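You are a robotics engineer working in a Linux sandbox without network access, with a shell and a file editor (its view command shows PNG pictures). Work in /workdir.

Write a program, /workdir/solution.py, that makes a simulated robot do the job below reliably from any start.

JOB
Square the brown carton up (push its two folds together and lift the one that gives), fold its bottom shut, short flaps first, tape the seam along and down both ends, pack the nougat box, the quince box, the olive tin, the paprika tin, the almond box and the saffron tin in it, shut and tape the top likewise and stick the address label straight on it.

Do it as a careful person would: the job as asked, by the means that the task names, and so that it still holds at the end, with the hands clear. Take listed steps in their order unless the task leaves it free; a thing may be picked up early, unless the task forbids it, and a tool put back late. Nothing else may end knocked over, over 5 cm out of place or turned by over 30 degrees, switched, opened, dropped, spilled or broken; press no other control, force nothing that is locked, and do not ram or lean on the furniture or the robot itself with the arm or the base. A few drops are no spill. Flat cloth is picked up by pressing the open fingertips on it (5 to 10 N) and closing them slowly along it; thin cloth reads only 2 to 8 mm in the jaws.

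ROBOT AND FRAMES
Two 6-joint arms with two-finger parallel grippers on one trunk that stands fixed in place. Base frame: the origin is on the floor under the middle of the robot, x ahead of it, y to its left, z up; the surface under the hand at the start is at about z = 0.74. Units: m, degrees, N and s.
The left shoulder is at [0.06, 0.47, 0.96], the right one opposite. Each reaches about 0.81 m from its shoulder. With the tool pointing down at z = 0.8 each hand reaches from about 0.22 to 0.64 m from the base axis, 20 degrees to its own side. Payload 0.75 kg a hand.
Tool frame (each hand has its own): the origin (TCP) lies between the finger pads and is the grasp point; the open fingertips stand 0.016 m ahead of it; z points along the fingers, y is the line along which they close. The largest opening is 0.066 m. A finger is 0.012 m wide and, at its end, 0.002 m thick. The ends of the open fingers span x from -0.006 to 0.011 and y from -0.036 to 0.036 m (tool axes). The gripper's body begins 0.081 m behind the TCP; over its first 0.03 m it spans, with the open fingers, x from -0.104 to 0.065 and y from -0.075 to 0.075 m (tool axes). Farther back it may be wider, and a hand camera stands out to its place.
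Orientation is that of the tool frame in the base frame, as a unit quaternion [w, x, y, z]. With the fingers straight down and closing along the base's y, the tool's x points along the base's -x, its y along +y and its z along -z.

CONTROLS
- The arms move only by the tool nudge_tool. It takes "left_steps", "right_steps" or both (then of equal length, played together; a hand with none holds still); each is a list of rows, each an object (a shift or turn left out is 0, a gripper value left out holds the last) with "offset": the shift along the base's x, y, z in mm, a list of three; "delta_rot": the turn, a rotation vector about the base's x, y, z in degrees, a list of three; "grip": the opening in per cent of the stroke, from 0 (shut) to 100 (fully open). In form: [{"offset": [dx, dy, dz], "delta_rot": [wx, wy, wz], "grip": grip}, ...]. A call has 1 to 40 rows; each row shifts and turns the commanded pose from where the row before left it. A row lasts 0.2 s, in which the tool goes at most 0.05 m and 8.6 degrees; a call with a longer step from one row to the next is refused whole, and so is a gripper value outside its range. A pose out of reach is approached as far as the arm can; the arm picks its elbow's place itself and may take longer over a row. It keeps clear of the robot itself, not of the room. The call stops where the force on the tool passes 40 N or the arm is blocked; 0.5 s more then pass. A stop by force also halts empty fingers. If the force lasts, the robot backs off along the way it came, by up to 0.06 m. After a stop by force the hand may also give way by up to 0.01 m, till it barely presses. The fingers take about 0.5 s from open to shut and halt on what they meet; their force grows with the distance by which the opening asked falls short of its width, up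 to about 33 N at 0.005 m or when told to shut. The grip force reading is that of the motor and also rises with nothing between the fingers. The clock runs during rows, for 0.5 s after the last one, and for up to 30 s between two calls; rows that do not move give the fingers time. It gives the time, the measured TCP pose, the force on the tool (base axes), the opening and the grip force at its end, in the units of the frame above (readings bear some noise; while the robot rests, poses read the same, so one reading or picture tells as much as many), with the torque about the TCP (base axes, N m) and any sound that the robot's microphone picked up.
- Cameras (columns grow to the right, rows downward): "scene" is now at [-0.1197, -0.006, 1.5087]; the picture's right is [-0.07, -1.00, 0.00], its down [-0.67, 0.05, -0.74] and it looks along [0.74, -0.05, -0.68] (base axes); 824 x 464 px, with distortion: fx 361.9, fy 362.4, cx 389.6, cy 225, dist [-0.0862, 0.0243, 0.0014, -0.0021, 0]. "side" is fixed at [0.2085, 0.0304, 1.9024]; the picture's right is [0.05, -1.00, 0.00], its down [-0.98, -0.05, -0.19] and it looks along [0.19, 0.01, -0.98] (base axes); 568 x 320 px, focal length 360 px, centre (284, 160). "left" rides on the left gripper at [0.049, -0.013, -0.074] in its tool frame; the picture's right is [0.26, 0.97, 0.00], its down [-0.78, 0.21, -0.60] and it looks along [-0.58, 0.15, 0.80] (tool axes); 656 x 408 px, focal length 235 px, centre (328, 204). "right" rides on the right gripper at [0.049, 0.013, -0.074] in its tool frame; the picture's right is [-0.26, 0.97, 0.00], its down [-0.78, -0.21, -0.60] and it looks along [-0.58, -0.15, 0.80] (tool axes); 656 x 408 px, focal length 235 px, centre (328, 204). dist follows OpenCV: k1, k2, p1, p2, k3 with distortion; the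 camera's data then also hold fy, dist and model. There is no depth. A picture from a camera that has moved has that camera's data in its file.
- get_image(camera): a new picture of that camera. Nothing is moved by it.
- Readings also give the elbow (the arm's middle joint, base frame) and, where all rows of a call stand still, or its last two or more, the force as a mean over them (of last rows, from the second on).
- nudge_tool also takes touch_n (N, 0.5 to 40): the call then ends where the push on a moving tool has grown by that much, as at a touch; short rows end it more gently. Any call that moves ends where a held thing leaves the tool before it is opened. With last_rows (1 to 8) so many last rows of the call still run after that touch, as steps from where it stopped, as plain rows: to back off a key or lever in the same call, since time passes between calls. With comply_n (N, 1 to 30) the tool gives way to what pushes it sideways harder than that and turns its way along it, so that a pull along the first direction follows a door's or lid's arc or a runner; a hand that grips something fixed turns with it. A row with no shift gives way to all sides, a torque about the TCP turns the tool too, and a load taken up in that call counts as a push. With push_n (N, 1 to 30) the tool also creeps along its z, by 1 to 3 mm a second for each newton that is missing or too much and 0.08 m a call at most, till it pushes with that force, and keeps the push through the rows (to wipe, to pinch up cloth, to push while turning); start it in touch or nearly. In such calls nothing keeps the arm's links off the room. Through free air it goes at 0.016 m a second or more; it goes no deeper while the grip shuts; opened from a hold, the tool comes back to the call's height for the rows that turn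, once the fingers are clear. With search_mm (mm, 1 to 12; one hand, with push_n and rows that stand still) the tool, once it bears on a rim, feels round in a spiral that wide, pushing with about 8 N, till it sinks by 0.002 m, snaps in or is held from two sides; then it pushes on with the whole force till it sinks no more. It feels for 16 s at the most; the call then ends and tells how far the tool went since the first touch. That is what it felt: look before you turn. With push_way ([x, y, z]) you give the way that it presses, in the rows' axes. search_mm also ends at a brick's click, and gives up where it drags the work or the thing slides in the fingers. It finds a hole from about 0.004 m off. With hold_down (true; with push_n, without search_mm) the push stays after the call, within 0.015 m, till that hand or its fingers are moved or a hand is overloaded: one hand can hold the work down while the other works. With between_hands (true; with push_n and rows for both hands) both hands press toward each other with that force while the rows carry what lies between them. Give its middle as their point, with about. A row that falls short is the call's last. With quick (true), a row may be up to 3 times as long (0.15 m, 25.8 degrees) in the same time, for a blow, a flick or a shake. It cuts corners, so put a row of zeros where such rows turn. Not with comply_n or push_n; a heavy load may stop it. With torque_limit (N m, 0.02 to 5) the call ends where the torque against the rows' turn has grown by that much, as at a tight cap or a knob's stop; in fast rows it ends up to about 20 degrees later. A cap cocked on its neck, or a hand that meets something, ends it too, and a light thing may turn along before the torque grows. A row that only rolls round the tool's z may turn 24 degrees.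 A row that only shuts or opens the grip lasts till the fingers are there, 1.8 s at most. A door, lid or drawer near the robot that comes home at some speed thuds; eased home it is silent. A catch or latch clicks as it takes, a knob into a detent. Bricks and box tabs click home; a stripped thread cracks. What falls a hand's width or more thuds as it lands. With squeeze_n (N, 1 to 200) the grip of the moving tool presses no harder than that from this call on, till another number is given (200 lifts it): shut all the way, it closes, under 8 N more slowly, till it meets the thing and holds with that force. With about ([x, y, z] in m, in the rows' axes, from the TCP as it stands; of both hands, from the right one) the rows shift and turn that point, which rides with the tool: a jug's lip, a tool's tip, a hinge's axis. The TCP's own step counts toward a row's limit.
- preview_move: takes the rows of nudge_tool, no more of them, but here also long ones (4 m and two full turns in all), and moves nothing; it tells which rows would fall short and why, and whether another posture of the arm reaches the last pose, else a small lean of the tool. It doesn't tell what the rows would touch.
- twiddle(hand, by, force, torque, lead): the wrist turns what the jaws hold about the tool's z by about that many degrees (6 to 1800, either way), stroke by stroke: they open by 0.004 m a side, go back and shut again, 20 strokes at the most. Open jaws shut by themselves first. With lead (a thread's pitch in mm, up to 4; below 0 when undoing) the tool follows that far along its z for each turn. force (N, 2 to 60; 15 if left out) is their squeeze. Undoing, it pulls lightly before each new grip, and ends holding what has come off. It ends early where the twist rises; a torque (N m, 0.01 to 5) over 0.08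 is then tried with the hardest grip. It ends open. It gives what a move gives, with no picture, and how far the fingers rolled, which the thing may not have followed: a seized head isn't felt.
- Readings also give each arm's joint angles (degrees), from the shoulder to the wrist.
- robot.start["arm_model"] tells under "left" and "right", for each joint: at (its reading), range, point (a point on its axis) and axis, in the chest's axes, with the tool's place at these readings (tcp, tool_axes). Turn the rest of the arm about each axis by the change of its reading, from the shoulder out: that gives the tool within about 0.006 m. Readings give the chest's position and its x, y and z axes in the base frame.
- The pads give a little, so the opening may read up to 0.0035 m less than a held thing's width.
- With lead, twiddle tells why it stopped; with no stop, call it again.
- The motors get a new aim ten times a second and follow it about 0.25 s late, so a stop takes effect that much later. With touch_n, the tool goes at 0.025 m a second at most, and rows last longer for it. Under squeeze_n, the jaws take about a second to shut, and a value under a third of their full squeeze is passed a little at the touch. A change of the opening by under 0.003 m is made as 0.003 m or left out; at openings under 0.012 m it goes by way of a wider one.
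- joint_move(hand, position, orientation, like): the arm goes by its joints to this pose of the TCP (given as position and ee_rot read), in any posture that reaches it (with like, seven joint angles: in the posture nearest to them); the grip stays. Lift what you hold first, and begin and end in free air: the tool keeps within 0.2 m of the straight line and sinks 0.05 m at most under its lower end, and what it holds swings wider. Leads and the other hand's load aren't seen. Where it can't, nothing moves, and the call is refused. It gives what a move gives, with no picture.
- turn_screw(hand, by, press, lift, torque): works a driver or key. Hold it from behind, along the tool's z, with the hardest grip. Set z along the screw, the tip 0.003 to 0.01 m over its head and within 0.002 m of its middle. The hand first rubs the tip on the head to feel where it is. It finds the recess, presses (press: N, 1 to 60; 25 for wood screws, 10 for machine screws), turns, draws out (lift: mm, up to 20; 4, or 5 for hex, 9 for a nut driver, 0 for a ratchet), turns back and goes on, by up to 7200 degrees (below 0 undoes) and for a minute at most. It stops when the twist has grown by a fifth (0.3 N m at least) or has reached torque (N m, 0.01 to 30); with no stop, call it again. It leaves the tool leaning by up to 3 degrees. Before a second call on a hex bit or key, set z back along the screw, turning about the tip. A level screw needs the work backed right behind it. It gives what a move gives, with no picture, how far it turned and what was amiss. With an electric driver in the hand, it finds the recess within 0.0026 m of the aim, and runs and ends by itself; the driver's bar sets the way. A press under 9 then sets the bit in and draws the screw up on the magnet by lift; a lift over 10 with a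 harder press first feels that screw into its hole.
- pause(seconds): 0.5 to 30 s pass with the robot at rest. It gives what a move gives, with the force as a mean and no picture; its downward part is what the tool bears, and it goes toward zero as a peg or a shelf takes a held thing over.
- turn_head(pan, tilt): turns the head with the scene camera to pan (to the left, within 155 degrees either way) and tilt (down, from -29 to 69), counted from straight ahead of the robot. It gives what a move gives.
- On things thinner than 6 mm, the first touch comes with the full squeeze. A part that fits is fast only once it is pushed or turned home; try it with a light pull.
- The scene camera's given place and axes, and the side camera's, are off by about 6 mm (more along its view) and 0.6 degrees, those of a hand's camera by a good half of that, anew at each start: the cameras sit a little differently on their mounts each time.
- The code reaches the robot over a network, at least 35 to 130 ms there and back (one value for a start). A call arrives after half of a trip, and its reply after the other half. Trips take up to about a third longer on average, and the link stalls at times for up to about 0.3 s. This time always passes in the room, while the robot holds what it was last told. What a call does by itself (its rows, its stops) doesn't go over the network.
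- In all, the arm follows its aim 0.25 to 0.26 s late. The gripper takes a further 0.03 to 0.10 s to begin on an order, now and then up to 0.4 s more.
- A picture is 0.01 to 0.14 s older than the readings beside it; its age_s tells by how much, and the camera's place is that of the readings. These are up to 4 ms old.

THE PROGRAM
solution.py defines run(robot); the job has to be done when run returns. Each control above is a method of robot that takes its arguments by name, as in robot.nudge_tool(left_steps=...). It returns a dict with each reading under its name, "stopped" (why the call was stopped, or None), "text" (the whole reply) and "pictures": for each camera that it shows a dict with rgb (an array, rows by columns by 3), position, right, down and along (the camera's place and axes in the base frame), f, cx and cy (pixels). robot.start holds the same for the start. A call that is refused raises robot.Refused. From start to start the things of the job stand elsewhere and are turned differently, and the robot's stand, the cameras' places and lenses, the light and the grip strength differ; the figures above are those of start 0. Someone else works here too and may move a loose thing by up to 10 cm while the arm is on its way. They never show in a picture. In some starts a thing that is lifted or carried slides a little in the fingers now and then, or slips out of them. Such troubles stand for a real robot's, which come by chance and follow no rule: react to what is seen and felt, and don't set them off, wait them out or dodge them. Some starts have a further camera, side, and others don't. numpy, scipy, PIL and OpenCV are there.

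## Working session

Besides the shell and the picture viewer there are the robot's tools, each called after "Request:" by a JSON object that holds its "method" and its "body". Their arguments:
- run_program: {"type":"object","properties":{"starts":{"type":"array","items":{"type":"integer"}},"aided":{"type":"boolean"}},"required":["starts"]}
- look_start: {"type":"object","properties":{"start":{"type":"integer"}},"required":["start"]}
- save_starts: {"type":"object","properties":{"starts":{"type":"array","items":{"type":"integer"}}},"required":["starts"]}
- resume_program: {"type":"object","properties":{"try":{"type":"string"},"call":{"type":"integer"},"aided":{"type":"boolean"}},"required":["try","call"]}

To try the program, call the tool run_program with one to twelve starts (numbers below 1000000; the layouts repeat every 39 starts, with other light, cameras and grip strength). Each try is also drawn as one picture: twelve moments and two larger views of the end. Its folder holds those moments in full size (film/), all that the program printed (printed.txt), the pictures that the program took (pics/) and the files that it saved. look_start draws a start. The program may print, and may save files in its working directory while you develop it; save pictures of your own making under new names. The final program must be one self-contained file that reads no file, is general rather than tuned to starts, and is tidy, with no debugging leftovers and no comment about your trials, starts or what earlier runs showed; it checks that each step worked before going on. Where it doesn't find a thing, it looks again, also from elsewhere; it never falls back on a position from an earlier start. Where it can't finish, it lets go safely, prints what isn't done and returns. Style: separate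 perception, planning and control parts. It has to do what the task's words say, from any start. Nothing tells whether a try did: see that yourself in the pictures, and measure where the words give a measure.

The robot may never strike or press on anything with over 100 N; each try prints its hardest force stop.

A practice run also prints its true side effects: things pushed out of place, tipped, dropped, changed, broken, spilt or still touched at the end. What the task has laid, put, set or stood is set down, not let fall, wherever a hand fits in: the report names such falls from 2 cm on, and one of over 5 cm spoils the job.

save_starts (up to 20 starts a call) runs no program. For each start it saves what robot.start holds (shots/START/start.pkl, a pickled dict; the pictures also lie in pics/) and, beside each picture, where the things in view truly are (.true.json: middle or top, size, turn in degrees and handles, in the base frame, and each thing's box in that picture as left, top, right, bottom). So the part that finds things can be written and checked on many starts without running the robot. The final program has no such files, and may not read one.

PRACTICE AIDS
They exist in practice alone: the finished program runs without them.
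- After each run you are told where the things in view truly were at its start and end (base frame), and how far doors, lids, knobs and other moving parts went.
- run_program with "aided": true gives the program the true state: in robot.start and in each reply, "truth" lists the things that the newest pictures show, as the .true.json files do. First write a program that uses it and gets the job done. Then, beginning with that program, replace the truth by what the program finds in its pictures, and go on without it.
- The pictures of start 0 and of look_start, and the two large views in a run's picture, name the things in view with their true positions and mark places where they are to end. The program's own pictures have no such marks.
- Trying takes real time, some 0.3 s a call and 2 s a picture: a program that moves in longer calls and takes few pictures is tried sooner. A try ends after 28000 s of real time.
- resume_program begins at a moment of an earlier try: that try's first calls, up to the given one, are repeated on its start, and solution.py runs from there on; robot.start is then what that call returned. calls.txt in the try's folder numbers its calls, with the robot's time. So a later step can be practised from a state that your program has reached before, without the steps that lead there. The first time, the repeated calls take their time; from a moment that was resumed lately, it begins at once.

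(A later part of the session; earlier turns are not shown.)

```bash
cd /workdir && cat src/g_job.py | sed -n 520,850p
```

```text
        if self.carton.stance == ON_FLAPS:
            return self.fold_short_flaps(4)
        self.bring_to(packing_station, 33)
        self.splay()
        self.fold_short_flaps(4)
        self.raise_long_flaps()

    def span_long_flaps(self):
        """The left hand lets its flap back and takes both over; returns whether it then holds them shut."""
        self.note_carton(self.carton.with_flaps(dict.fromkeys(range(4), 90)))
        left, rest = self.arms["left"].goal, sprung_back(self.carton)
        self.follow({"left": [stop(left + flap_arc(self.carton, a) + Z * 0.02 * (a < rest)) for a in (70, rest + 10, rest - 15)]},
                    step=0.012)
        self.note_carton(self.carton.with_flaps({LEFT: rest + 5}))
        strokes = {"left": spanning(self.carton)}
        self.approach("left", [strokes["left"]], 0.066, but=("right",))
        self.follow(strokes, 1, 2)
        self.body.settle("left")
        if not self.work(strokes, 2):
            return False
        self.note_carton(self.carton.with_flaps({LEFT: 90}))
        self.back_off("right", Z * 0.05 - self.carton.w * 0.04, Z * 0.08 - self.carton.w * 0.1)
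        self.see_carton()
        miss = self.arms["left"].pose.p - spanning(self.carton)[-1][0].p
        return abs(miss @ self.carton.w) < 0.012 and miss[2] < 0.006

    def take_gun(self):
        strokes = self.line_up(lambda: {"right": [fetching_gun(self.gun, GUN_GRIP)]}, self.see_gun, {"right": 0.036},
                               {"right": (False, True)}, ("gun",))
        self.follow(strokes, 1, 2)
        self.body.settle("right")
        self.follow(strokes, 2, 3, step=0.012)
        self.body.settle("right")
        self.grasp(strokes, 200, GUN_LOAD)
        self.grip = GUN_GRIP - X * GUN_SAG
        del self.room.things["gun"]
        self.work(strokes, 3, step=0.02)

    def put_gun_down(self):
        """Lays the gun in its place, if it is still in the hand, and looks where it lies."""
        arm = self.arms["right"]
        with contextlib.suppress(Slipped):
            if self.loads["right"] is not None:
                strokes = {"right": fetching_gun(self.room.gun_home, self.grip + X * GUN_SAG)[::-1]}
                self.approach("right", [strokes["right"]], flips=(False, True))
                self.follow(strokes, 1, 2)
                self.body.settle("right")
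                self.work(strokes, 2, 4, step=0.006)
        gun = arm.pose @ self.grip.inverse()
        self.note_gun(lying_gun((*(gun @ GUN_CENTRE)[:2], yaw_of(gun))))
        self.release("right", 0.036)
        self.follow({"right": [stop(arm.goal - arm.goal.R[:, 2] * back + Z * up) for back, up in ((0.035, 0), (0.06, 0.03))]})
        self.see_gun_closely()

    def put_gun_back(self):
        for _ in range(4):
            self.put_gun_down()
            if gun_gap(self.gun, self.room.gun_home) < 0.4 and gun_gap(self.gun, self.gun_found) < 0.88:
                return self.park("right")
            with contextlib.suppress(Slipped):
                self.take_gun()
        raise Failure("the tape gun does not come back to its place")

    def roll(self, leg, lead=0, step=0.008):
        holding = self.arms["left"].pose.p
        self.work({"right": taping(self.carton, self.grip, leg, lead=lead)}, step=step)
        if norm(self.arms["left"].pose.p - holding) > 0.012:
            raise Slipped("the carton has given way under the tape gun")

    def steer(self, leg):
        """Puts the roller where this leg ends, however the gun has moved in the jaws."""
        for _ in range(3):
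            self.see_gun_in_hand()
            end = taping(self.carton, self.grip, leg)[-1:]
            if norm((end[0][0] @ self.grip.inverse()).p - (self.arms["right"].pose @ self.grip.inverse()).p) < 0.006:
                return
            self.work({"right": end})

    def press_on(self, legs, way, force, most):
        """Leads the roller into an end of the carton, so that the wrist feels it all along; returns how far it is led."""
        arm, lead = self.arms["right"], 0.009
        free, lever = arm.twist, cross((arm.pose @ self.grip.inverse()).p - arm.pose.p, way) @ arm.pose.R[:, 2]
        for leg in legs:
            for _ in range(4):
                self.roll(leg, lead)
                lack = force - (free - arm.twist) / lever
                if -2.5 < lack < 0.8 or lack > 0 and lead >= most:
                    break
                lead = min(lead + np.clip(lack / 350, -0.004, 0.005), most)
        return lead

    def ready_gun(self):
        """Brings the gun over the far end, with a new grip if it slides on the way."""
        for _ in range(5):
            try:
                self.take_gun()
                self.approach("right", [taping(self.carton, self.grip, *TAPING)], but=("left",))
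                self.body.settle("right")
                return self.steer("over the far end")
            except Slipped:
                self.put_gun_down()
        raise Failure("the tape gun does not stay in the hand")

    def lay_tape(self):
        """One strip, without lifting the roller."""
        self.roll("behind the far end", step=0.015)
        self.steer("behind the far end")
        self.roll("up the far end", self.press_on(["onto the far end"], -self.carton.u, 4.6, 0.015))
        self.roll("to the left hand")
        self.see_gun_in_hand(True)
        self.pin()
        for leg in ("past the middle", "to the near edge"):
            self.roll(leg)
            self.see_gun_in_hand(True)
        self.roll("round the near edge")
        self.steer("round the near edge")
        self.press_on([("near end", depth) for depth in NEAR_DEPTHS], self.carton.u, 3.6, 0.023)
        self.roll("off", step=0.015)

    def tape(self):
        for _ in range(4):
            self.ready_gun()
            try:
                self.lay_tape()
            except Slipped:
                with contextlib.suppress(Slipped):
                    self.lift_gun_off()
            self.back_off("left", self.carton.w * 0.04 + Z * 0.04)
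            self.park("left")
            self.put_gun_back()
            self.see_carton(radius=0.04)
            if self.is_taped():
                return
            self.see_carton(dict.fromkeys((LEFT, RIGHT), (10, 90)), 0.04)
            self.shut_long_flaps()
        raise Failure("the tape does not take")

    def lift_gun_off(self):
        roller = (self.arms["right"].pose @ self.grip.inverse()).p - self.carton.top
        out = self.carton.u * np.sign(roller @ self.carton.u) * 0.012 * (roller[2] < 0)
        self.back_off("right", out, out + Z * (0.06 - roller[2]))

    def is_taped(self):
        c, view = self.carton, self.look()
        if min(tape_on_lid(c, view), tape_on_end(c, view, NEAR)) < TAPE_SHOWS:
            return False
        view = self.look_closely("left", c.top + c.u * 0.109 - Z * 0.025, 0.08, (0.02, 0.05), c.u * 0.14 + c.w * 0.07)
        self.park("left")
        return tape_on_end(c, view, FAR) > TAPE_SHOWS

    def pin(self):
        """The left hand makes way for the tape gun."""
        left = self.arms["left"].goal
        self.follow({"left": [stop(left), stop(left + Z * 0.015 + self.carton.w * 0.03), pinning(self.carton)[0]]})
        self.body.grip("left", 0.012)
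        self.see_carton()
        self.work({"left": pinning(self.carton)}, 1)

    def turn_over(self):
        for _ in range(3):
            self.bring_to(packing_station, 33)
            goal = packing_station(self.room, self.carton)
            strokes = self.line_up(lambda: one_way(turning_over(self.carton, goal)), self.see_carton,
                                   {"left": 0.066, "right": 0}, {"left": (True,)})
            self.follow(strokes, 1, 2)
            self.body.settle(*HANDS)
            self.work(strokes, 2, 4, step=0.004)
            self.work(strokes, 4, -3, step=0.012, turn=5)
            self.follow(strokes, -3)
            self.park(*HANDS)
            if self.see_which(Carton(*goal.numbers[:3], 180 - self.carton.corner, UPRIGHT), self.carton).stance == UPRIGHT:
                return self.see_carton(dict.fromkeys(range(4), (-24, 24)))
        raise Failure("the carton does not turn over")

    def splay(self):
        strokes = self.line_up(lambda: {h: [splaying(self.carton, h)] for h in HANDS}, self.see_carton, both(0.03))
        self.follow(strokes, 1, 2)
        self.body.settle(*HANDS)
        self.work(strokes, 2, 11)
        self.body.insist(*HANDS)
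        self.hold(4)
        self.work(strokes, 11, -1, step=0.012)
        self.follow(strokes, -1)
        self.note_carton(self.carton.with_flaps({LEFT: -73, RIGHT: -73}))
        self.park(*HANDS)
        self.see_carton({LEFT: (-110, 20), RIGHT: (-110, 20)})

    def take_goods(self, name):
        width = 2 * self.goods[name].half[1]
        strokes = self.line_up(lambda: {"left": picking(name, self.goods[name])}, lambda: self.see_goods(name),
                               {"left": min(width + 0.018, 0.066)}, but=(name,))
        self.follow(strokes, 1, 2)
        self.body.settle("left")
        self.follow(strokes, 2, 3, step=0.012)
        self.grasp(strokes, 10, goods_load(name, self.goods[name].half))
        del self.room.things[name]
        self.follow(strokes, 3, step=0.02)

    def stow(self, name):
        half, arm = self.goods[name].half, self.arms["left"]
        for _ in range(3):
            strokes = self.line_up(lambda: {"left": [stowing(name, half, self.carton, self.piles)]}, self.see_carton, {"left": None})
            self.body.settle("left")
            self.follow(strokes, 1, 2, step=0.02)
            self.work(strokes, 2, 4, step=0.01)
            if norm(arm.pose.p - strokes["left"][3][0].p) < 0.012 or arm.pose.p[2] < self.carton.top[2] - 0.025:
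                self.release("left", 2 * half[1] + 0.008)
                self.follow(strokes, 4, step=0.02)
                self.piles[STOWAGE[name][0]] += 2 * half[2]
                return
            self.follow(strokes, 5, step=0.02)
        raise Failure(f"the {name} does not go in")

    def find_dropped(self, name):
        """It may have come to lie on any face; returns whether that is outside the carton."""
        self.park("left")
        before, self.overview, box, middle = self.overview, self.look(), self.goods[name], self.carton.middle
        place, score = find_moved_goods(name, box, self.overview, before, (box.pose.p + middle) / 2), 0
        point, board = vec(*place[:2], TABLE + BOARD[2]), self.room.things["board"][0]
        if Box(self.carton.pose, (LENGTH / 2, WIDTH / 2, HEIGHT / 2)).distance(point[None])[0] > 0.005:
            self.note_goods(name, lying_box(2 * box.half, foot_at(place, board))(place)[0])
            views = [self.look_closely("left", point, 0.17, (0.02, 0.05), Y * side) for side in (0.08, -0.08)]
            box, score = box_on_any_face(name, place, board, self.overview, views, self.goods_but(name))
            self.note_goods(name, box)
        if score < SURE:
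            _, inside = find_goods(name, self.look_closely("left", middle, 0.3), middle, 0.09, TABLE + 0.015)
            if max(score, inside) < SURE / 2:
                raise Failure(f"the {name} is not to be seen")
            if inside > score + 0.1:
                self.room.things.pop(name, None)
                return False
        return True

    def lay_flat(self, name, home):
        box = self.goods[name]
        strokes = {"left": self.approach("left", tipping(box, self.taken["left"][2][0], home), but=("board",))}
        self.follow(strokes, 1, 2, step=0.02)
        self.body.settle("left")
        self.work(strokes, 2, 3, step=0.005)
        self.release("left", 2 * box.half[1] + 0.012)
        self.follow(strokes, 3, step=0.015)

    def pack(self, name):
        home = self.goods[name]
        for _ in range(8):
            with contextlib.suppress(Slipped):
                self.take_goods(name)
                if not too_tall(name, self.goods[name]):
                    return self.stow(name)
                self.lay_flat(name, home)
            if not self.find_dropped(name):
                return
        raise Failure(f"the {name} does not stay in the hand")

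    def pack_all(self):
        self.splay()
        self.overview = self.look()
        for name in GOODS:
            self.pack(name)
            del self.goods[name]
        self.park("left")

    def shut_top(self):
        self.fold_short_flaps()
        self.raise_long_flaps()
        self.shut_long_flaps()

    def take_label(self):
        """Returns how the label lies in the hand: which side is up, and how far it is turned."""
        self.see_feeder_closely()
        for _ in range(4):
            strokes = self.line_up(lambda: {"right": peeling(self.label)}, self.see_feeder, {"right": 0.03},
                                   {"right": (False, True)}, ("feeder",))
            self.follow(strokes, 1, 2)
            self.body.settle("right")
            self.follow(strokes, 2, 3, step=0.01)
            self.body.settle("right")
            tool = self.arms["right"].pose
            self.grasp(strokes, 200)
            self.work(strokes, 3, 4, step=0.006)
            self.follow(strokes, 4, step=0.015)
            self.park("right")
            if not is_white(self.look(), self.label.pose @ (X * 0.02)):
                return np.sign(tool.R[2, 1]), wrap(atan2d(tool.R[1, 2], tool.R[0, 2]) - yaw_of(self.label.pose))
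            self.release("right", 0.03)
        raise Failure("the label does not come off")

    def stick_label(self):
        side, skew = self.take_label()
        strokes = self.line_up(lambda: {"right": laying(self.carton, side, skew)}, self.see_carton, {"right": None},
                               {"right": (False, True)})
        self.follow(strokes, 1, 2)
        self.body.settle("right")
        self.work(strokes, 2, 6, step=0.005)
        self.approach("left", [dabbing(self.carton, 0.02)], 0.02, but=("right",))
        self.work({"left": dabbing(self.carton, 0.02)}, 1, 4, step=0.005)
        self.release("right", 0.008)
        self.work(strokes, 6, 7, step=0.005)
        self.follow(strokes, 7)
        self.work({"left": dabbing(self.carton, 0.02)}, 4)
        for along in (-0.03, -0.018, 0.008, 0.03):
            self.work({"left": dabbing(self.carton, along)}, 1)
        self.back_off("left", Z * 0.03)
        self.park(*HANDS)
        if not is_white(self.look(), self.carton.top + self.carton.w * LABEL_ASIDE + self.carton.u * 0.01):
            raise Failure("the label is not on the lid")

    def steps(self):
        return [("finding the things", self.survey), ("squaring the carton up", self.square_up),
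                ("standing it bottom up", self.stand_up), ("folding the bottom shut", self.shut_bottom),
                ("taping the bottom", self.tape), ("turning the carton over", self.turn_over),
                ("packing the goods", self.pack_all), ("folding the top shut", self.shut_top),
                ("taping the top", self.tape), ("sticking the label on", self.stick_label)]


def run(robot):
    job = Job(robot)
    steps = job.steps()
    try:
        while steps:
            steps[0][1]()
            del steps[0]
    except (Failure, robot.Refused) as failure:
        job.let_go()
        print(f"Stopped because {failure}. Not done: {', '.join(name for name, _ in steps)}.")
```

```bash
cd /workdir && sed -n 1,420p src/e_plan.py
```

```text
# ======================================================================================
# Planning: room to move, postures and routes
# ======================================================================================

PARK = {h: inverse(h, Pose(SHOULDER[h] + vec(0.27, 0, 0.1), DOWN)) for h in HANDS}
OTHER = {"left": "right", "right": "left"}


def block(low, high):
    return Box(Pose((vec(*low) + high) / 2, np.eye(3)), (vec(*high) - low) / 2)


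PLATFORM = block((-0.3, -0.7, 0), (0.168, 0.7, 0.824))
CLEARANCE = np.array([(0, 0.05, -0.081, 0.041), (0, -0.05, -0.081, 0.041), (-0.088, 0, -0.108, 0.038),
                      (0, 0, -0.135, 0.05), (0, 0, -0.175, 0.05), (0, 0, -0.03, 0.06)])


def platform_gap(tool):
    """How much nearer the robot would let its hand come to the platform that the arms stand on."""
    return (PLATFORM.distance(tool @ CLEARANCE[:, :3]) - CLEARANCE[:, 3]).min()


class Room:
    """What the arms have to keep clear of: the parts of each thing; and where the tape gun belongs."""

    def __init__(self, things=None):
        self.gun_home = None
        self.things = things or {"table": [block((-1, -2, 0), (2, 2, TABLE))], "platform": [PLATFORM],
                                 "leaflet": [block((0.58, -0.25, 0), (0.9, 0.3, 0.95))]}

    def gaps(self, balls, but=()):
        """For each ball, how far it keeps from everything."""
        return np.min([part.distance(balls[:, :3]) for name, parts in self.things.items() if name not in but
                       for part in parts], axis=0) - balls[:, 3]


def between(balls, others):
    """For each ball, how far it keeps from the others."""
    apart = np.linalg.norm(balls[:, None, :3] - others[:, :3], axis=2) - others[:, 3]
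    return apart.min(1) - balls[:, 3]


def raised(hand, q, height):
    """A posture like q with the hand that much higher, or as near to that as the arm comes."""
    higher = inverse(hand, forward(hand, q) + Z * height, q)
    if joint_margin(higher) > 0 and np.abs(higher - q).max() < 40 and abs(higher[4]) > 14 and higher[4] * q[4] > 0:
        return higher
    return q - vec(0, np.degrees(height / 0.4), 0, 0, 0, 0)


def route(hand, start, end, gap_at):
    """Postures that lead from start to end; gap_at tells how much room a list of postures has."""
    wanted = min(0.025, gap_at([start]) - 0.002, gap_at([end]) - 0.002)
    home = np.r_[PARK[hand][:3], (start[3:] + end[3:]) / 2]
    home[4] = np.sign(end[4]) * max(abs(home[4]), 30)
    ways = [[raised(hand, start, a)] * (a > 0) + middle + [raised(hand, end, b)] * (b > 0) + [end]
            for middle in ([], [home])
            for a, b in ((0, 0), (0.04, 0), (0, 0.04), (0.04, 0.04), (0.1, 0), (0, 0.1), (0.1, 0.1), (0.2, 0.2))]
    best = (-1, None)
    for way in ways:
        gap = gap_at([q for a, b in zip([start] + way, way) for q in joint_path(hand, a, b)])
        if gap >= wanted:
            return way
        best = max(best, (gap, way), key=lambda item: item[0])
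    if best[0] < min(wanted, 0) - 0.004:
        raise Failure(f"the {hand} arm finds no free way")
    return best[1]


def viewpoints(hand, mount, points, heights, offsets, gap_at, aside=0):
    """Postures whose hand camera has most of the points in the part of its picture that the fingers leave free."""
    sight, target, found = frame(mount.R @ vec(0, -0.42, 1), x=X), np.mean(points, axis=0), []
    for height, offset, around, roll in itertools.product(heights, offsets, range(0, 360, 60), range(0, 360, 30)):
        eye = target + aside + heading(around + roll / 6) * offset + Z * height
        R = frame(target - eye, x=heading(roll)) @ sight.T
        q = inverse(hand, Pose(eye - R @ mount.p, R))
        if joint_margin(q) > 8 and q[4] > 20 and q[2] > 30 and abs(q[3]) < 100 and abs(q[5]) < 165 and gap_at([q]) > 0.035:
            x, y, z = ((points - eye) @ R @ mount.R).T
            found.append((((np.abs(x) < 1.25 * z) & (np.abs(y + 0.43 * z) < 0.38 * z)).sum(), q))
    return [q for count, q in found if count == max(count for count, _ in found)]


def shortest_tour(start, postures):
    tour, left = [start], list(postures)
    while left:
        tour.append(left.pop(int(np.argmin([np.abs(q - tour[-1]).max() for q in left]))))
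    return tour[1:]


# A stroke is a list of stops of one tool: its pose, and the force and torque that it exerts there.

def wrench(force, lever=(0, 0, 0)):
    """A force that the tool exerts at this offset from the TCP, with its torque."""
    return np.r_[force, cross(lever, force)]


def stop(pose, force=0 * Z):
    return pose, wrench(force, pose.R[:, 2] * TIP)


def rate(hand, stroke, gap_at, flipped=False):
    """The least margin along a stroke, in degrees and millimetres alike, and its first posture."""
    q = inverse(hand, stroke[0][0])
    postures = [flip(q) if flipped and q is not None else q]
    for pose, _ in stroke[1:]:
        postures.append(None if postures[-1] is None else inverse(hand, pose, postures[-1]))
    if postures[-1] is None:
        return -99.0, None
    joints = min(min(joint_margin(q), abs(q[4]) - 10, q[2] - 30) for q in postures)
    return min(joints, 1000 * gap_at(postures), *(1000 * platform_gap(pose) for pose, _ in stroke)), postures[0]


def best_stroke(hand, strokes, gap_at, near, flips=(False,), enough=12):
    """The margin, index and first posture of the best of these strokes; earlier ones are preferred."""
    rated = [(*rate(hand, stroke, gap_at, flipped), i) for i, stroke in enumerate(strokes) for flipped in flips]
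    margin, q, i = max(rated, key=lambda r: -99 if r[1] is None else
                       min(r[0], enough) - 0.01 * np.abs(r[1] - near).max() - 3 * r[2] / len(strokes))
    return margin, i, q


def most_like(stroke, strokes):
    return min(strokes, key=lambda other: sum(np.dot(stroke[i][0].gap(other[i][0]), (500, 1)) for i in (0, -1)))


def leaning(toward, tilt):
    """The direction that points down, and by tilt toward a level direction."""
    return -Z * cosd(tilt) + toward * sind(tilt)


def within_reach(hand, point, z):
    """z, leant away from the shoulder till the wrist is well within reach."""
    away = unit((point - SHOULDER[hand]) * (1, 1, 0))
    for _ in range(60):
        if norm(point - z * (HAND_LENGTH + TIP) - SHOULDER[hand]) < 0.575:
            break
        z = unit(z + away * 0.02)
    return z


def at_edge(point, R, x):
    """The tool's pose that has this point on the fingertips' end, so far along the tool's x."""
    return Pose(point - R @ vec(x, 0, TIP), R)


BACK_EDGE, TIP_MIDDLE, FRONT_EDGE = -0.006, 0.0025, 0.011


def part_way(carton, goal, part):
    return carton.moved(carton.numbers[:3] + (goal.numbers[:3] - carton.numbers[:3]) * part)


# ======================================================================================
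# Planning: the strokes that square the carton up, stand it, fold it and turn it over
# ======================================================================================

def dragging(carton, goal):
    """Both hands press on the flat carton and take it along; they let go after stop -3."""
    strokes = {h: [] for h in HANDS}
    for hand, side in zip(HANDS, (1, -1)):
        spots = [c.middle + heading(90 + c.yaw - (carton.yaw + goal.yaw) / 2) * side * 0.09
                 for c in (part_way(carton, goal, part) for part in np.linspace(0, 1, 5))]
        farthest = max(spots, key=lambda spot: norm(spot - SHOULDER[hand])) + Z * 0.04
        R = frame(within_reach(hand, farthest, leaning(-Y * side, 8)), y=Y)
        poses = [at_edge(spot + Z * 0.004, R, TIP_MIDDLE) for spot in spots]
        force = unit(spots[-1] - spots[0]) * 2 - Z * 6
        strokes[hand] = ([stop(poses[0] + Z * 0.06), stop(poses[0] + Z * 0.012), stop(poses[0]), stop(poses[0], -Z * 6)]
                         + [stop(pose, force) for pose in poses[1:]] + [stop(poses[-1] + Z * 0.003), stop(poses[-1] + Z * 0.06)])
    return strokes


def fold_tools(carton, corner):
    """The tools' axes for pushing on the two folds."""
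    left, right = 17 + min(70, 45 * np.clip((corner - 30) / 80, 0, 2)), 20 + 25 * np.clip((corner - 30) / 60, 0, 1)
    return frame(leaning(carton.u, left), y=carton.w), frame(leaning(-carton.u, right), y=-carton.w)


def popping(carton, higher=0):
    """Both hands come down beside the flat carton's folds and push at the creases; from stop 5 on the right one lifts its fold."""
    u, (left, right) = carton.u, fold_tools(carton, 0)
    low = carton.middle * (1, 1, 0) - u * 0.177 + Z * (TABLE + 0.0055)
    strokes = {"left": [stop(at_edge(low - u * 0.008 + Z * z, left, BACK_EDGE)) for z in (0.07, 0.015, 0)],
               "right": [stop(at_edge(low + u * 0.362 + Z * (z + 0.003 + higher), right, BACK_EDGE)) for z in (0.07, 0.015, 0)]}
    for slope, force in ((0.5, 0), (0.5, 6), *((slope, slope + 6) for slope in range(2, 13, 2))):
        way = u * cosd(slope) + Z * sind(slope)
        strokes["left"].append(stop(at_edge(low, left, BACK_EDGE), way * force))
        strokes["right"].append(stop(at_edge(low + Z * higher + way * 0.354, right, BACK_EDGE), -way * force))
    return strokes


def popped(flat):
    """The carton as the hands hold it once its fold has given."""
    return Carton(*(flat.middle - flat.u * 0.02 * (1 - cosd(45)))[:2], flat.yaw, 45, LYING)


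def squeezing(carton, stops):
    """Both hands on the two sharp folds, through these stops: the corner's angle, how far they press in, how hard."""
    u, strokes = carton.u, {h: [] for h in HANDS}
    for corner, lead, force in stops:
        slope = np.interp(corner, (max(45, carton.corner), 120, 140), (0, 24, 30))
        foot = (carton.middle * (1, 1, 0) + Z * (TABLE + 0.0035)
                + u * (LENGTH / 2 - WIDTH / 2 * cosd(carton.corner) + 0.05 * (cosd(carton.corner) - cosd(corner))))
        low = foot + LENGTH * (Z * sind(slope) - u * cosd(slope))
        high = foot + WIDTH * (u * cosd(corner - slope) + Z * sind(corner - slope))
        way, (left, right) = unit(high - low), fold_tools(carton, corner)
        strokes["left"].append(stop(at_edge(low - u * 0.003 + Z * 0.002 + way * lead, left, BACK_EDGE), way * force))
        strokes["right"].append(stop(at_edge(high + u * 0.003 - way * lead, right, BACK_EDGE), -way * force))
    return strokes


def standing_up(carton, goal):
    """Ways for the right hand to pinch the lying carton's upper near flap and tip the carton onto its far ones."""
    strokes = []
    for skew in (25, 18, 38):
        poses = []
        for part in np.linspace(0, 1, 13):
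            R = rot_z(carton.yaw + (goal.yaw - carton.yaw) * part ** 2) @ rot_x(90 - 90 * part)
            pose = Pose(carton.middle + (goal.middle - carton.middle) * part, R)
            lowest = pose @ vec(0, -(WIDTH + CARD) / 2, -HEIGHT / 2 - FLAP)
            pose = pose + Z * (TABLE + 0.002 * cosd(90 * part) + 0.004 * sind(180 * part) - lowest[2])
            bend = max(0, 15 - 90 * part)
            way = vec(0, -sind(bend), -cosd(bend))
            hinge = vec(0.02, WIDTH / 2 * sind(carton.corner) + CARD / 2, HEIGHT / 2 + 0.001)
            poses.append(pose @ Pose(hinge - way * 0.043, frame(way * cosd(skew) - X * sind(skew), x=X)))
        under, back = poses[0] - Z * 0.009, -poses[0].R[:, 2]
        strokes.append([stop(p) for p in [under + back * 0.058 + Z * 0.012, under, *poses, poses[-1] - poses[-1].R[:, 2] * 0.06]])
    return strokes


def shifting(carton, goal):
    """Ways to pinch a raised long flap and slide the empty carton by it."""
    strokes, sides = [], [side for side in (LEFT, RIGHT) if carton.flaps[side] < 15 and carton.stance == ON_FLAPS]
    for skew, side, roll in itertools.product((0, 20, -20), sides, (1, -1)):
        poses = [c.flap(side, c.flaps[side]).pose @ Pose(Z * 0.021, frame(leaning(X, skew), y=roll * Y))
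                 for c in (part_way(carton, goal, part) for part in np.linspace(0, 1, 9))]
        before, after = (pose - pose.R[:, 2] * 0.045 for pose in (poses[0], poses[-1]))
        strokes.append([stop(p) for p in [before, poses[0], *(p + Z * 0.002 for p in poses), after]])
    return strokes


def short_side(carton, hand):
    """The short flap that lies toward this hand's side."""
    return FAR if (carton.u[1] > 0) == (hand == "left") else NEAR


def clasping(carton, goal, hand):
    """Ways to take a corner of the carton between the open fingers and, with the other hand, slide it to the goal."""
    side, strokes = 1 if hand == "left" else -1, []
    squeeze = 6 * (carton.stance == UPRIGHT)
    for slant, tilt in itertools.product((35, 25, 50), (65, 52)):
        corner = X * LENGTH / 2 + heading(carton.corner) * WIDTH / 2 + (0.004, 0.004, 0)
        between = (corner - vec(cosd(slant), sind(slant), 0) * 0.024) * side + Z * 0.028
        local = at_edge(between, frame(leaning(-heading(90 - slant) * side, tilt), x=-Z), BACK_EDGE)
        places = [part_way(carton, goal, part).pose for part in np.linspace(0, 1, 5)]
        before, after = ([stop(place @ (local + heading(45) * side * back + Z * up)) for back, up in
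                          ((0.05, 0.03), (0.02, 0.003), (0.002, 0))] for place in (places[0], places[-1]))
        strokes.append(before + [stop(place @ local, -place.R @ unit(corner) * side * squeeze) for place in places] + after[::-1])
    return strokes


SQUARE = 90.6  # folding the flaps takes a little off the corner's angle


def truing(carton, hand, beyond):
    """Ways to take a sharp corner of the standing carton between the fingers, push it so far beyond square and let it back."""
    sharp = 1 if carton.corner < SQUARE else -1
    out = unit(carton.pose.R @ (X * LENGTH + heading(carton.corner) * WIDTH * sharp))
    out = out * np.sign(out[1]) * (1 if hand == "left" else -1)
    near, far = (norm(X * LENGTH + heading(angle) * WIDTH) / 2 + 0.005 - 0.023 / np.tan(np.radians(angle / 2))
                 for angle in (90 + (carton.corner - 90) * sharp, 90 + (SQUARE - 90) * sharp + beyond))
    return [[stop(at_edge(carton.middle + out * reach + Z * up, frame(leaning(-out, tilt), x=-Z), BACK_EDGE))
             for reach, up in ((near + 0.045, 0.04), (near + 0.015, 0.022), (far, 0.02), (near + 0.005, 0.02), (near + 0.045, 0.04))]
            for tilt in (70, 60, 52)]


SHORT_CREASE, LONG_CREASE = 0.0028, 0.0058  # N m per degree
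SHUT_ENOUGH = {ON_FLAPS: 84.5, UPRIGHT: 82}  # the long flaps jam on the edges of a short one that stands higher
RAISED = 55  # a splayed flap that is folded in so far stays about upright


def folding(carton, side, stops, axes, way=1, pressing=True):
    """Fingertips that fold a flap in (or out, with way -1) through these stops of angle and radius.

    axes gives the tool's axes from the angle and the point of touch.
    """
    hinge, stroke = carton.hinge(side), []
    ahead, stiffness = -way * hinge.R[:, 1], (LONG_CREASE if side % 2 else SHORT_CREASE) * pressing
    spring = 48 if carton.stance == UPRIGHT and side % 2 and way > 0 else 24  # a flap that was splayed springs back farther
    for angle, radius in stops:
        along, face = Z * cosd(angle) + ahead * sind(angle), Z * sind(angle) - ahead * cosd(angle)
        point = hinge.p + Z * 0.001 + along * radius
        R = axes(angle, point)
        lean = atan2d(R[:, 2] @ ahead, -R[2, 2])
        if angle < -lean:  # then the flap's edge rides on the side of the fingers
            point, face = point + (along + R[:, 2]) * (0.07 - radius), -Z * sind(lean) - ahead * cosd(lean)
        thickness = 0.0015 + 0.0085 * abs(face @ R[:, 0]) + 0.002 * abs(face @ R[:, 1])
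        moment = stiffness * np.clip(angle - way * carton.flaps[side], 0, 0.22 * max(angle, 0) + spring)
        stroke.append(stop(at_edge(point + face * thickness, R, TIP_MIDDLE), -face * moment / radius))
    return stroke


def led_in(stroke, *offsets):
    """The stroke, after stops at these offsets from its first."""
    return [stop(stroke[0][0] + offset) for offset in offsets] + stroke


def overfolding(carton, hand, more=0):
    """A short flap is folded well past shut, so that it stays near shut, and let back; the hold is at stop 8.

    One that is shut enough is pressed too, less deeply, which holds the carton against the other hand.
    """
    side = short_side(carton, hand)
    out, more = carton.hinge(side).R[:, 1], more if carton.flaps[side] <= SHUT_ENOUGH[carton.stance] else -10
    if carton.stance == ON_FLAPS:
        deepest, radii = 141 + more, (0.052, 0.05, 0.045, 0.035, 0.026, 0.024, 0.024 - 0.0002 * max(more, 0))

        def axes(angle, point):
            return frame(within_reach(hand, point, leaning(-out, np.interp(angle, (0, 100), (20, 5)))), x=-out)
    else:
        deepest, radii = 137 + more, (0.055, 0.055, 0.055, 0.048, 0.04, 0.04, 0.042)

        def axes(angle, point):
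            if side == FAR:
                return frame(within_reach(hand, point, leaning(-carton.w, 20)), x=carton.w)
            return frame(within_reach(hand, point, leaning(-out, 22)), x=-out)

    first = min(carton.flaps[side], 85)
    angles = np.clip((first, 20, 45, 65, 90, 110, deepest), [first] + [100 if first > 50 else first] * 6, deepest)
    stops = [(a, np.interp(a, (0, 20, 45, 65, 90, 110, deepest), radii)) for a in angles]
    back = folding(carton, side, [(a, radii[4]) for a in (110, 80, 60)], axes, pressing=False)
    clear = (out * cosd(first) + Z * sind(first)) * 0.018
    return led_in(folding(carton, side, stops, axes), clear + Z * 0.04, clear) + back + [stop(back[-1][0] + Z * 0.07)]


def splaying(carton, hand):
    """A long flap is bent outward, out of the way, and let back; the hold is at stop 10."""
    side = LEFT if hand == "left" else RIGHT
    out = carton.hinge(side).R[:, 1]

    def axes(angle, point):
        return frame(within_reach(hand, point, leaning(-out, 25)), x=carton.w)

    first = min(-carton.flaps[side], 60)
    stroke = folding(carton, side, [(a, 0.052) for a in np.linspace(first, 120, 9)], axes, -1)
    back = folding(carton, side, [(a, 0.052) for a in (105, 85, 65)], axes, -1, False)
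    clear = (Z * sind(first) - out * cosd(first)) * 0.014
    return led_in(stroke, clear + Z * 0.04, clear) + back + [stop(back[-1][0] + Z * 0.06)]


def closing(carton, hand, last=90):
    """Ways to fold a long flap in; if it is not to be shut, the hand lets it back after stop -4."""
    side, strokes = LEFT if hand == "left" else RIGHT, []
    out, first = carton.hinge(side).R[:, 1], carton.flaps[side] - 2
    for skew in (0, 12, 25):
        R = frame(leaning(-out * cosd(skew) + carton.u * sind(skew), 45), x=-Z)
        stroke = folding(carton, side, [(a, 0.052) for a in np.linspace(first, last, 12)], lambda angle, point: R)
        drift = carton.u * 0.00017 * skew  # a finger that is set askew would drag its wall along
        stroke = [(pose - drift * min(i / 4, 1), push) for i, (pose, push) in enumerate(stroke)]
        if last < 90:
            stroke += folding(carton, side, [(last - a, 0.052) for a in (40, 80)], lambda angle, point: R, pressing=False)
            stroke.append(stop(stroke[-1][0] + out * 0.02 - R[:, 2] * 0.04))
        clear = out * 0.02 + Z * 0.015 * (first > 20)
        back = clear - R[:, 2] * 0.035
        strokes.append(led_in(stroke, back + Z * 0.03, back, clear))
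    return strokes


def on_lid(carton, back, aside, skew, tilt):
    """The left tool's pose with its fingertips on the shut flaps, so far toward the near end and to the left."""
    R = frame(leaning(carton.u * sind(skew) - carton.w * cosd(skew), tilt), x=-Z)
    return at_edge(carton.top - carton.u * back + carton.w * aside, R, FRONT_EDGE)


def flap_arc(carton, angle):
    """From a place on the shut left flap to where that is with the flap at this angle."""
    return 0.0526 * (carton.w * (1 - sind(angle)) + Z * cosd(angle))


def sprung_back(carton):
    """A long flap that was folded shut stands no farther open than this."""
    return 35 if carton.stance == ON_FLAPS else 15


def spanning(carton):
    """The left hand folds its flap shut again and holds both down, a finger on each."""
    pose, first = on_lid(carton, 0.064, 0, 35, 42), sprung_back(carton)
    force = 18 if carton.stance == ON_FLAPS else 22
    return ([stop(pose + flap_arc(carton, first) + Z * 0.02), stop(pose + flap_arc(carton, first + 3))]
            + [stop(pose + flap_arc(carton, a), -(Z * sind(a) + carton.w * cosd(a)) * (a - first - 10) / 7.5)
               for a in np.linspace(first + 15, 90, 5)]
            + [stop(pose, -Z * (force - 3)), stop(pose, carton.u * 3 - Z * force)])


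def pinning(carton):
    """The left hand holds the carton down beside the tape's way."""
    pose = on_lid(carton, 0.04, 0.053, 25, 45)
    return [stop(pose + Z * 0.012), stop(pose + Z * 0.004), stop(pose, -Z * 3), stop(pose, -Z * 15)]


def turning_over(carton, goal):
    """The open left hand rolls the carton about the shut right one, which is its other pivot."""
    start, end = carton.middle + Z * 0.002, goal.middle - Z * 0.006
    keys = ([(0, start[2], 4)] * 2 + [(0, 0.89, 4)]
            + [(a, np.interp(a, (0, 25, 90, 180), (0.905, 0.918, 0.91, 0.85)), np.interp(a, (110, 180), (4, 10)))
               for a in range(0, 181, 10)] + [(180, 0.81, 13)] + [(180, end[2], 13)] * 2)
    strokes = {h: [] for h in HANDS}
    for i, (angle, height, tilt) in enumerate(keys):
        c = part_way(carton, goal, angle / 180)
        middle, force = vec(*c.middle[:2], height), c.w * (8 if 0 < i < len(keys) - 1 else 0)
        left = frame(-c.w, y=rot(c.w, 186 + angle) @ c.u) @ rot_y(tilt)
        strokes["left"].append(stop(at_edge(middle + c.w * 0.073, left, BACK_EDGE), -force))
        strokes["right"].append(stop(at_edge(middle - c.w * 0.073 - Z * 0.009, frame(c.w, x=-Z) @ rot_y(35), BACK_EDGE), force))
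    for hand, side in zip(HANDS, (1, -1)):
        last, out = strokes[hand][-1][0], goal.w * side
        strokes[hand] = (led_in(strokes[hand], carton.w * side * 0.035 + Z * 0.01, carton.w * side * 0.012)
                         + [stop(last + out * 0.015), stop(last + out * 0.025 + Z * 0.05), stop(last + out * 0.04 + Z * 0.15)])
    return strokes


# ======================================================================================
```

```bash
cd /workdir && sed -n 420,745p src/e_plan.py
```

```text
# ======================================================================================
# Planning: the strokes with the tape gun, the goods and the label
# ======================================================================================

GUN_GRIP = Pose(vec(-0.179, 0.0325, -0.004), rot_y(-42) @ DOWN)
GUN_WEIGHT, GUN_MIDDLE = 2.8, vec(-0.12, 0.049, 0)
GUN_SAG = 0.007  # how much lower it hangs than the joints tell


def gun_stop(gun, grip, force=0 * Z):
    """The stop that has the gun at this pose, carried, and exerting this force with its roller."""
    tool = gun @ grip
    return tool, wrench(Z * GUN_WEIGHT, gun @ GUN_MIDDLE - tool.p) + wrench(force, gun.p - tool.p)


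def fetching_gun(gun, grip):
    """The gun is gripped at stop 2; backward, this puts it down."""
    tool = gun @ grip
    return [stop(tool - tool.R[:, 2] * 0.06 + Z * 0.03), stop(tool - tool.R[:, 2] * 0.035), stop(tool)] + [
        gun_stop(gun + Z * height, grip) for height in (0.003, 0.02, 0.1)]


NEAR_DEPTHS = (20, 31, 42, 53, 62)

# The roller's middle along the seam and above the lid; the way it is led into an end and its push
# on the lid; the gun's pitch, and its slew, which keeps the side plate off the far edge.
TAPING = {
    "over the far end": [(-0.135, 0.03, 0, 0, 62, 5)],
    "behind the far end": [(-0.139, 0, 0, 0, 68, 8), (-0.136, -0.04, 0, 0, 75, 10)],
    "onto the far end": [(-0.125, -0.04, 1, 0, 75, 10)],
    "up the far end": [(-0.125, -0.024, 1, 0, 73, 9), (-0.123, -0.004, 1, 0, 70, 5), (-0.12, 0.011, 1, 0, 68, 2),
                       (-0.112, 0.017, 0.8, 0, 67, 1), (-0.103, 0.016, 0.5, 0, 66, 0), (-0.092, 0.01, 0, 4.5, 66, 0)],
    "to the left hand": [(-0.046, 0.01, 0, 4.5, 66, 0)],
    "past the middle": [(0.035, 0.01, 0, 4.5, 56, 0)],
    "to the near edge": [(0.09, 0.01, 0, 4, 44, 0)],
    "round the near edge": [(0.11, 0.01, 0, 3.5, 40, 0), (0.121, 0.007, 0, 2, 38, 0), (0.127, -0.002, 0, 1, 37, 0),
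                            (0.128, -0.019, 0, 0, 35, 0)],
    **{("near end", depth): [(0.121, -depth / 1000, -1, 0, 35, 0)] for depth in NEAR_DEPTHS},
    "off": [(0.135, -0.05, 0, 0, 38, 0), (0.142, -0.02, 0, 0, 42, -3), (0.14, 0.02, 0, 0, 45, -8), (0.135, 0.06, 0, 0, 48, -10)],
}


def taping(carton, grip, *legs, lead=0):
    """The gun is drawn toward the robot, handle first; at the ends it is led into the wall by lead."""
    way, stroke = -carton.u, []
    for along, above, into, down, pitch, slew in (row for leg in legs for row in TAPING[leg]):
        pitch += np.degrees(max(into * lead - 0.006, 0) / 0.18)  # the handle stays back, and the side plate with it
        nose, up = -way * cosd(pitch) - Z * sind(pitch), Z * cosd(pitch) - way * sind(pitch)
        gun = Pose(carton.top + way * (along + into * lead) + Z * above, rot_z(-slew) @ np.column_stack([nose, up, cross(nose, up)]))
        stroke.append(gun_stop(gun, grip, (0.25 * way - Z) * down))
    return stroke


STOWAGE = {  # its spot, along and across the carton; where along its length it is gripped
    "nougat box": ((0.055, -0.004), 0), "quince box": ((0, -0.028), 0.012), "olive tin": ((-0.056, 0.022), -0.012),
    "paprika tin": ((0, 0.036), -0.01), "almond box": ((0, -0.028), 0.008), "saffron tin": ((0, 0.036), -0.004),
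}
EMPTY = {spot: 2 * CARD if spot[0] else CARD for spot, _ in STOWAGE.values()}  # how high the pile on each spot is


def too_tall(name, box):
    """Whether it stands on a face on which the flaps would not shut over it."""
    return 2 * box.half[2] > GOODS[name][0][2] + 0.0125


def goods_grip(name, half):
    return at_tips(vec(STOWAGE[name][1], 0, max(half[2] - 0.022, 0.008 - half[2])), frame(leaning(-X, 12), x=X))


def goods_load(name, half):
    """Balls round one of the goods in the hand."""
    return np.array([[*(goods_grip(name, half).inverse() @ (X * side * (half[0] - half[1]))), norm(half[1:])] for side in (-1, 1)])


def picking(name, box):
    """Ways to take one of the goods; the hand looks from the first stop."""
    ways = []
    for turn in (0, 180):
        tool = box.pose @ Pose(0 * Z, rot_z(turn)) @ goods_grip(name, box.half)
        tips = tool @ (Z * TIP)
        leant = at_tips(tips, frame(within_reach("left", tips, tool.R[:, 2]), y=tool.R[:, 1]))
        ways.append((tool.gap(leant)[1], [stop(leant + Z * z) for z in (0.085, 0.034, 0, 0.03, 0.09)]))
    return [stroke for _, stroke in sorted(ways, key=lambda way: way[0])]


def tipping(box, tool, home):
    """Ways to lean a box that the tool has taken past its balance, so that it lies down at home; it is let go at stop 2."""
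    grip, strokes = box.pose.inverse() @ tool, []
    for turn, side in itertools.product((0, 180, 90, 270, 45, 135, 225, 315), (1, -1)):
        R = home.pose.R @ rot_z(turn)
        edge = home.pose.p - R[:, 1] * side * box.half[2] + Z * (0.002 - home.half[2])
        down = Pose(edge, R @ rot_x(-47 * side)) @ Pose(box.half * (0, -side, 1), np.eye(3)) @ grip
        back = down - down.R[:, 2] * 0.045
        strokes.append([stop(p) for p in (down + Z * 0.08, down + Z * 0.015, down, back, back + Z * 0.06)])
    return strokes


def stowing(name, half, carton, piles):
    """Goods at the ends go in leaning, so that the hand clears the short flaps; they are let go at stop 3."""
    along, across = spot = STOWAGE[name][0]
    middle = carton.middle * (1, 1, 0) + carton.u * along + carton.w * across + Z * (TABLE + piles[spot] + half[2])
    grip, place, tilt = goods_grip(name, half), Pose(middle, rot_z(carton.yaw + 90)), 17 * np.sign(along)
    rise = 0.004 + half[2] * (cosd(tilt) - 1) + half[1] * abs(sind(tilt))
    down = (place.turned(rot(carton.w, -tilt), place.p) + Z * rise) @ grip
    over = (place - carton.u * along * 0.9 + Z * (rise + 0.035)) @ grip
    top = over + Z * (0.96 - over.p[2])
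    return [stop(p) for p in (top, over, down + Z * 0.012, down, down + Z * 0.02, over + Z * 0.02, top)]


def label_pinch(skew):
    """Where fingers that come at this angle to its length hold the label: at its free end, or at a corner of that."""
    return vec(-0.034, -0.019 * np.sign(skew) * (abs(skew) > 35), 0)


def peeling(label):
    """Ways to pinch the label and peel it off; it is pinched at stop 2. Steeper fingers would squeeze it out."""
    way, strokes = label.pose.R[:, 0], []
    for skew, pitch, side in itertools.product((0, 14, -14, 60, 75, -75), (35, 25), (1, -1)):
        coming = rot_z(skew) @ way
        tool = at_tips(label.pose @ label_pinch(skew), frame(leaning(coming, 90 - pitch), y=side * Z))
        strokes.append([stop(tool + offset) for offset in (Z * 0.04 - coming * 0.022, Z * 0.001 - coming * 0.022, 0 * Z,
                                                           way * 0.023 + Z * 0.057, way * 0.023 + Z * 0.1)])
    return strokes


LABEL_ASIDE = -0.034


def laying(carton, side, skew=0):
    """Ways to lay the label along the seam, its hanging end first; the fingers draw out after stop 5."""
    pinch, way, strokes = label_pinch(skew), heading(carton.yaw + skew), []
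    held = carton.top + carton.w * LABEL_ASIDE + rot_z(carton.yaw) @ pinch + Z * 0.003
    lever = np.abs(heading(skew)) @ (LABEL / 2 + np.abs(pinch))
    for pitch in (25, 34, 43):
        poses = [at_tips(held + (way * (1 - cosd(a)) + Z * sind(a)) * lever, frame(leaning(way, 90 - pitch), y=side * Z))
                 for a in np.linspace(pitch + 5, 0, 4)]
        strokes.append([stop(p) for p in (poses[0] + Z * 0.07, poses[0] + Z * 0.015, *poses,
                                          poses[-1] - way * 0.04 + Z * 0.004, poses[-1] - way * 0.06 + Z * 0.06)])
    return strokes


def dabbing(carton, along):
    """The left fingertips press the label on, so far from its middle."""
    pose = on_lid(carton, -along, LABEL_ASIDE, 0, 35)
    return [stop(pose + Z * 0.04), stop(pose + Z * 0.008), stop(pose), stop(pose, -Z * 5), stop(pose + Z * 0.02)]


# ======================================================================================
# Planning: where to work
# ======================================================================================

def rehearse(room, hand, strokes, opening=0.03, flips=(False,), but=(), load=None):
    """The margin of the best of these strokes, the carton and the other arm aside."""
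    def gap_at(postures):
        balls = [arm_balls(hand, q, opening, load)[:-12] for q in postures]
        return room.gaps(np.concatenate(balls), ("carton", *but)).min()

    best = -99.0
    for stroke, flipped in itertools.product(strokes, flips):
        best = max(best, rate(hand, stroke, gap_at, flipped)[0])
        if best > 15:
            break
    return best


def carton_room(room, carton):
    """How many millimetres the carton keeps from the other things."""
    corners = np.array([part.corners() for part in carton.parts()])
    points = np.concatenate([corners, (corners + corners[:, ::-1][:, [3, 2, 1, 0, 7, 6, 5, 4]]) / 2]).reshape(-1, 3)
    return 1000 * room.gaps(np.c_[points, np.zeros(len(points))], ("carton", "table")).min()


def best_place(places, cost, margins, enough=12):
    """The place of least cost, where each of its margins that is not enough costs too."""
    best = (np.inf, None)
    for place in sorted(places, key=cost):
        total = cost(place)
        for margin in margins(place) if total < best[0] else ():
            total += max(enough - margin, 0) ** 2 / 12
            if total >= best[0]:
                break
        best = min(best, (total, place), key=lambda item: item[0])
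    return best[1]


def sliding(room, carton, goal):
    """Which hands are to slide the standing carton, one by a flap or both by its corners, and how far at one go."""
    options = []
    for stage in (goal, carton.moved((*goal.numbers[:2], carton.yaw)), part_way(carton, goal, 0.5)):
        if carton.gap(stage) > 0.01:
            options.append(max(((min(rehearse(room, h, shifting(carton, stage)), 10), (h,), stage) for h in HANDS), key=lambda o: o[0]))
            options.append((min(rehearse(room, h, clasping(carton, stage, h), 0.048, (False, True), ("table",)) for h in HANDS), HANDS, stage))
        for margin, hands, stage in options:
            if margin > -12:
                return hands, stage
    return max(options, key=lambda o: o[0])[1:]


def squaring_margins(room, c):
    free = carton_room(room, c)
    yield free - 15 * (free < 0)
    pop, squeeze = popping(c), squeezing(c, [(a, 0, 0) for a in (45, 90, 135)])
    for hand in HANDS:
        free = rehearse(room, hand, [pop[hand][1:5] + squeeze[hand]], 0.066, but=("table",))
        yield free - 10 * (free < 1)
    yield 4 + rehearse(room, "right", [stroke[:3] for stroke in standing_up(c.opened(), c.opened())])


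def squaring_place(room, carton):
    """Where the flat carton is to lie so that both folds can be pushed."""
    def cost(c):
        shift = norm(c.middle - carton.middle) + abs(c.yaw - carton.yaw) / 400
        return (2 * (shift > 0) + 20 * shift + 0.25 * max(abs(c.yaw + 90) - 12, 0)
                + 100 * max(abs(c.middle[1]) - 0.05, 0) + 100 * max(abs(c.middle[0] - 0.4) - 0.025, 0))

    def margins(c):
        yield from squaring_margins(room, c)
        if c is not carton:
            start = carton_room(room, carton)
            yield 12 + 2 * (min(carton_room(room, part_way(carton, c, part)) for part in (0.2, 0.4, 0.7)) - min(start, 4))

    grid = itertools.product(np.arange(0.36, 0.49, 0.02), np.arange(-0.14, 0.17, 0.01), range(-130, -49, 10))
    return best_place([carton] + [carton.moved(numbers) for numbers in grid], cost, margins)


def folding_place(room, carton):
    """Where the carton is to stand for its short bottom flaps to be folded."""
    def cost(c):
        return (60 * abs(c.middle[1]) + 100 * abs(c.middle[0] - 0.39) + 0.2 * abs(c.yaw + 90) + 10 * norm(c.middle - carton.middle)
                - 7 * (c is carton))

    def margins(c):
        yield carton_room(room, c) - 15
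        if carton.stance == LYING:
            yield rehearse(room, "right", [stroke[2::3] for stroke in standing_up(carton, c)])
        for hand in HANDS:
            yield rehearse(room, hand, [overfolding(c, hand)[::4]])
        for hand, corner in zip(HANDS, (93, 87)):
            yield rehearse(room, hand, [stroke[:3] for stroke in truing(c.opened(corner), hand, 6)], 0.046, (False, True), ("table",)) + 4

    grid = itertools.product((0.37, 0.39, 0.41), np.arange(-0.1, 0.15, 0.02), (-105, -90))
    places = [Carton(*numbers, carton.corner, ON_FLAPS, carton.flaps) for numbers in grid]
    return best_place(places + [carton] * (carton.stance == ON_FLAPS), cost, margins)


GUN_LOAD = np.c_[GUN_GRIP.inverse() @ GUN_BALLS[:, :3], GUN_BALLS[:, 3]]


def fetching_room(gun, carton):
    """How many millimetres the hand that takes the gun keeps from the shut carton."""
    hand, parts = hand_balls(0.036), carton.with_flaps(dict.fromkeys(range(4), 90)).parts()
    return 1000 * min((part.distance(pose @ hand[:, :3]) - hand[:, 3]).min()
                      for pose, _ in fetching_gun(gun, GUN_GRIP) for part in parts)


def gun_gap(gun, other):
    """How far two places of the gun are apart, as a share of what still counts as the same place."""
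    return max(norm(gun @ GUN_CENTRE - other @ GUN_CENTRE) / 0.05, gun.gap(other)[1] / 30)


def gun_place(room, gun, flat):
    """Where the gun is to lie: a little aside, if it is too near the flat carton's fold or the standing carton."""
    def margins(g):
        yield fetching_room(g, Carton(0.355, -0.015, 28, 90, ON_FLAPS))
        yield max(fetching_room(g, Carton(0.365, -0.04, 30, 90, ON_FLAPS)) + 2, 2)
        if g is not gun:
            yield 1000 * room.gaps(np.c_[g @ GUN_BALLS[:, :3], GUN_BALLS[:, 3]], ("gun", "table")).min() - 5
            yield rehearse(room, "right", [fetching_gun(g, GUN_GRIP)], 0.036, (False, True), ("gun", "table")) + 4
        then = Room(room.things | {"gun": whole_gun(g)})
        yield min(squaring_margins(then, squaring_place(then, flat))) + 10

    here = vec(*(gun @ GUN_CENTRE)[:2], yaw_of(gun))
    places = [lying_gun(here + (0, -aside, turn)) for aside in (0.015, 0.025, 0.033) for turn in (0, 7, 14, 20)]
    return best_place([gun] + places, lambda g: 0 if g is gun else 5 + gun_gap(g, gun), margins)


def taping_margins(room, c):
    yield carton_room(room, c) - 10
    yield rehearse(room, "left", [spanning(c)[::7] + pinning(c)[-1:]], 0.066)
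    yield rehearse(room, "right", [taping(c, GUN_GRIP - X * GUN_SAG, *TAPING)], 0.018, but=("gun",), load=GUN_LOAD)
    yield fetching_room(room.gun_home, c)
    for hand in HANDS:
        yield rehearse(room, hand, [stroke[::4] for stroke in closing(c, hand)], 0)
    if c.stance == UPRIGHT:
        yield rehearse(room, "right", [stroke[::2] for stroke in laying(c, 1)], 0.008, (True, False))


def turning_margins(room, c):
    for hand, stroke in turning_over(Carton(*c.numbers, ON_FLAPS), c).items():
        yield rehearse(room, hand, [stroke[1::4] + stroke[-4:-1]], 0.066 * (hand == "left"), (hand == "left",), ("table",)) + 5


def packing_margins(room, c):
    splayed = c.with_flaps({LEFT: -73, RIGHT: -73})
    yield carton_room(room, splayed) - 10
    for hand in HANDS:
        yield rehearse(room, hand, [overfolding(c, hand)[::4]], 0)
        yield rehearse(room, hand, [splaying(c, hand)[::5]])
        yield rehearse(room, hand, [stroke[::4] for stroke in closing(splayed, hand, RAISED)], 0)
    yield rehearse(room, "right", [stroke[:3] for stroke in clasping(c, c, "right")], 0.048) + 5
    for name in ("nougat box", "olive tin"):
        yield rehearse(room, "left", [stowing(name, np.array(GOODS[name][0]) / 2, c, EMPTY)[:4]], 0.05)


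def stations(carton):
    grid = itertools.product(np.arange(0.355, 0.45, 0.015), np.arange(-0.135, 0.1, 0.015), (22, 28, 33, 39, 46))
    return [carton.moved(numbers) for numbers in grid]


def taping_station(room, carton):
    """Where the carton is to stand to be shut and taped."""
    def cost(c):
        return 0 if c is carton else 2.5 + 20 * norm(c.middle - carton.middle) + 0.02 * abs(c.yaw - carton.yaw)

    return best_place([carton] + stations(carton), cost, lambda c: taping_margins(room, c))


def packing_station(room, carton):
    """Where the carton is to be turned over and packed."""
    def cost(c):
        return 60 * norm(c.middle[:2] - (0.38, -0.04)) + 0.15 * abs(c.yaw - 31)

    return best_place(stations(Carton(*carton.numbers, UPRIGHT)), cost,
                      lambda c: itertools.chain(turning_margins(room, c), packing_margins(room, c)))
```

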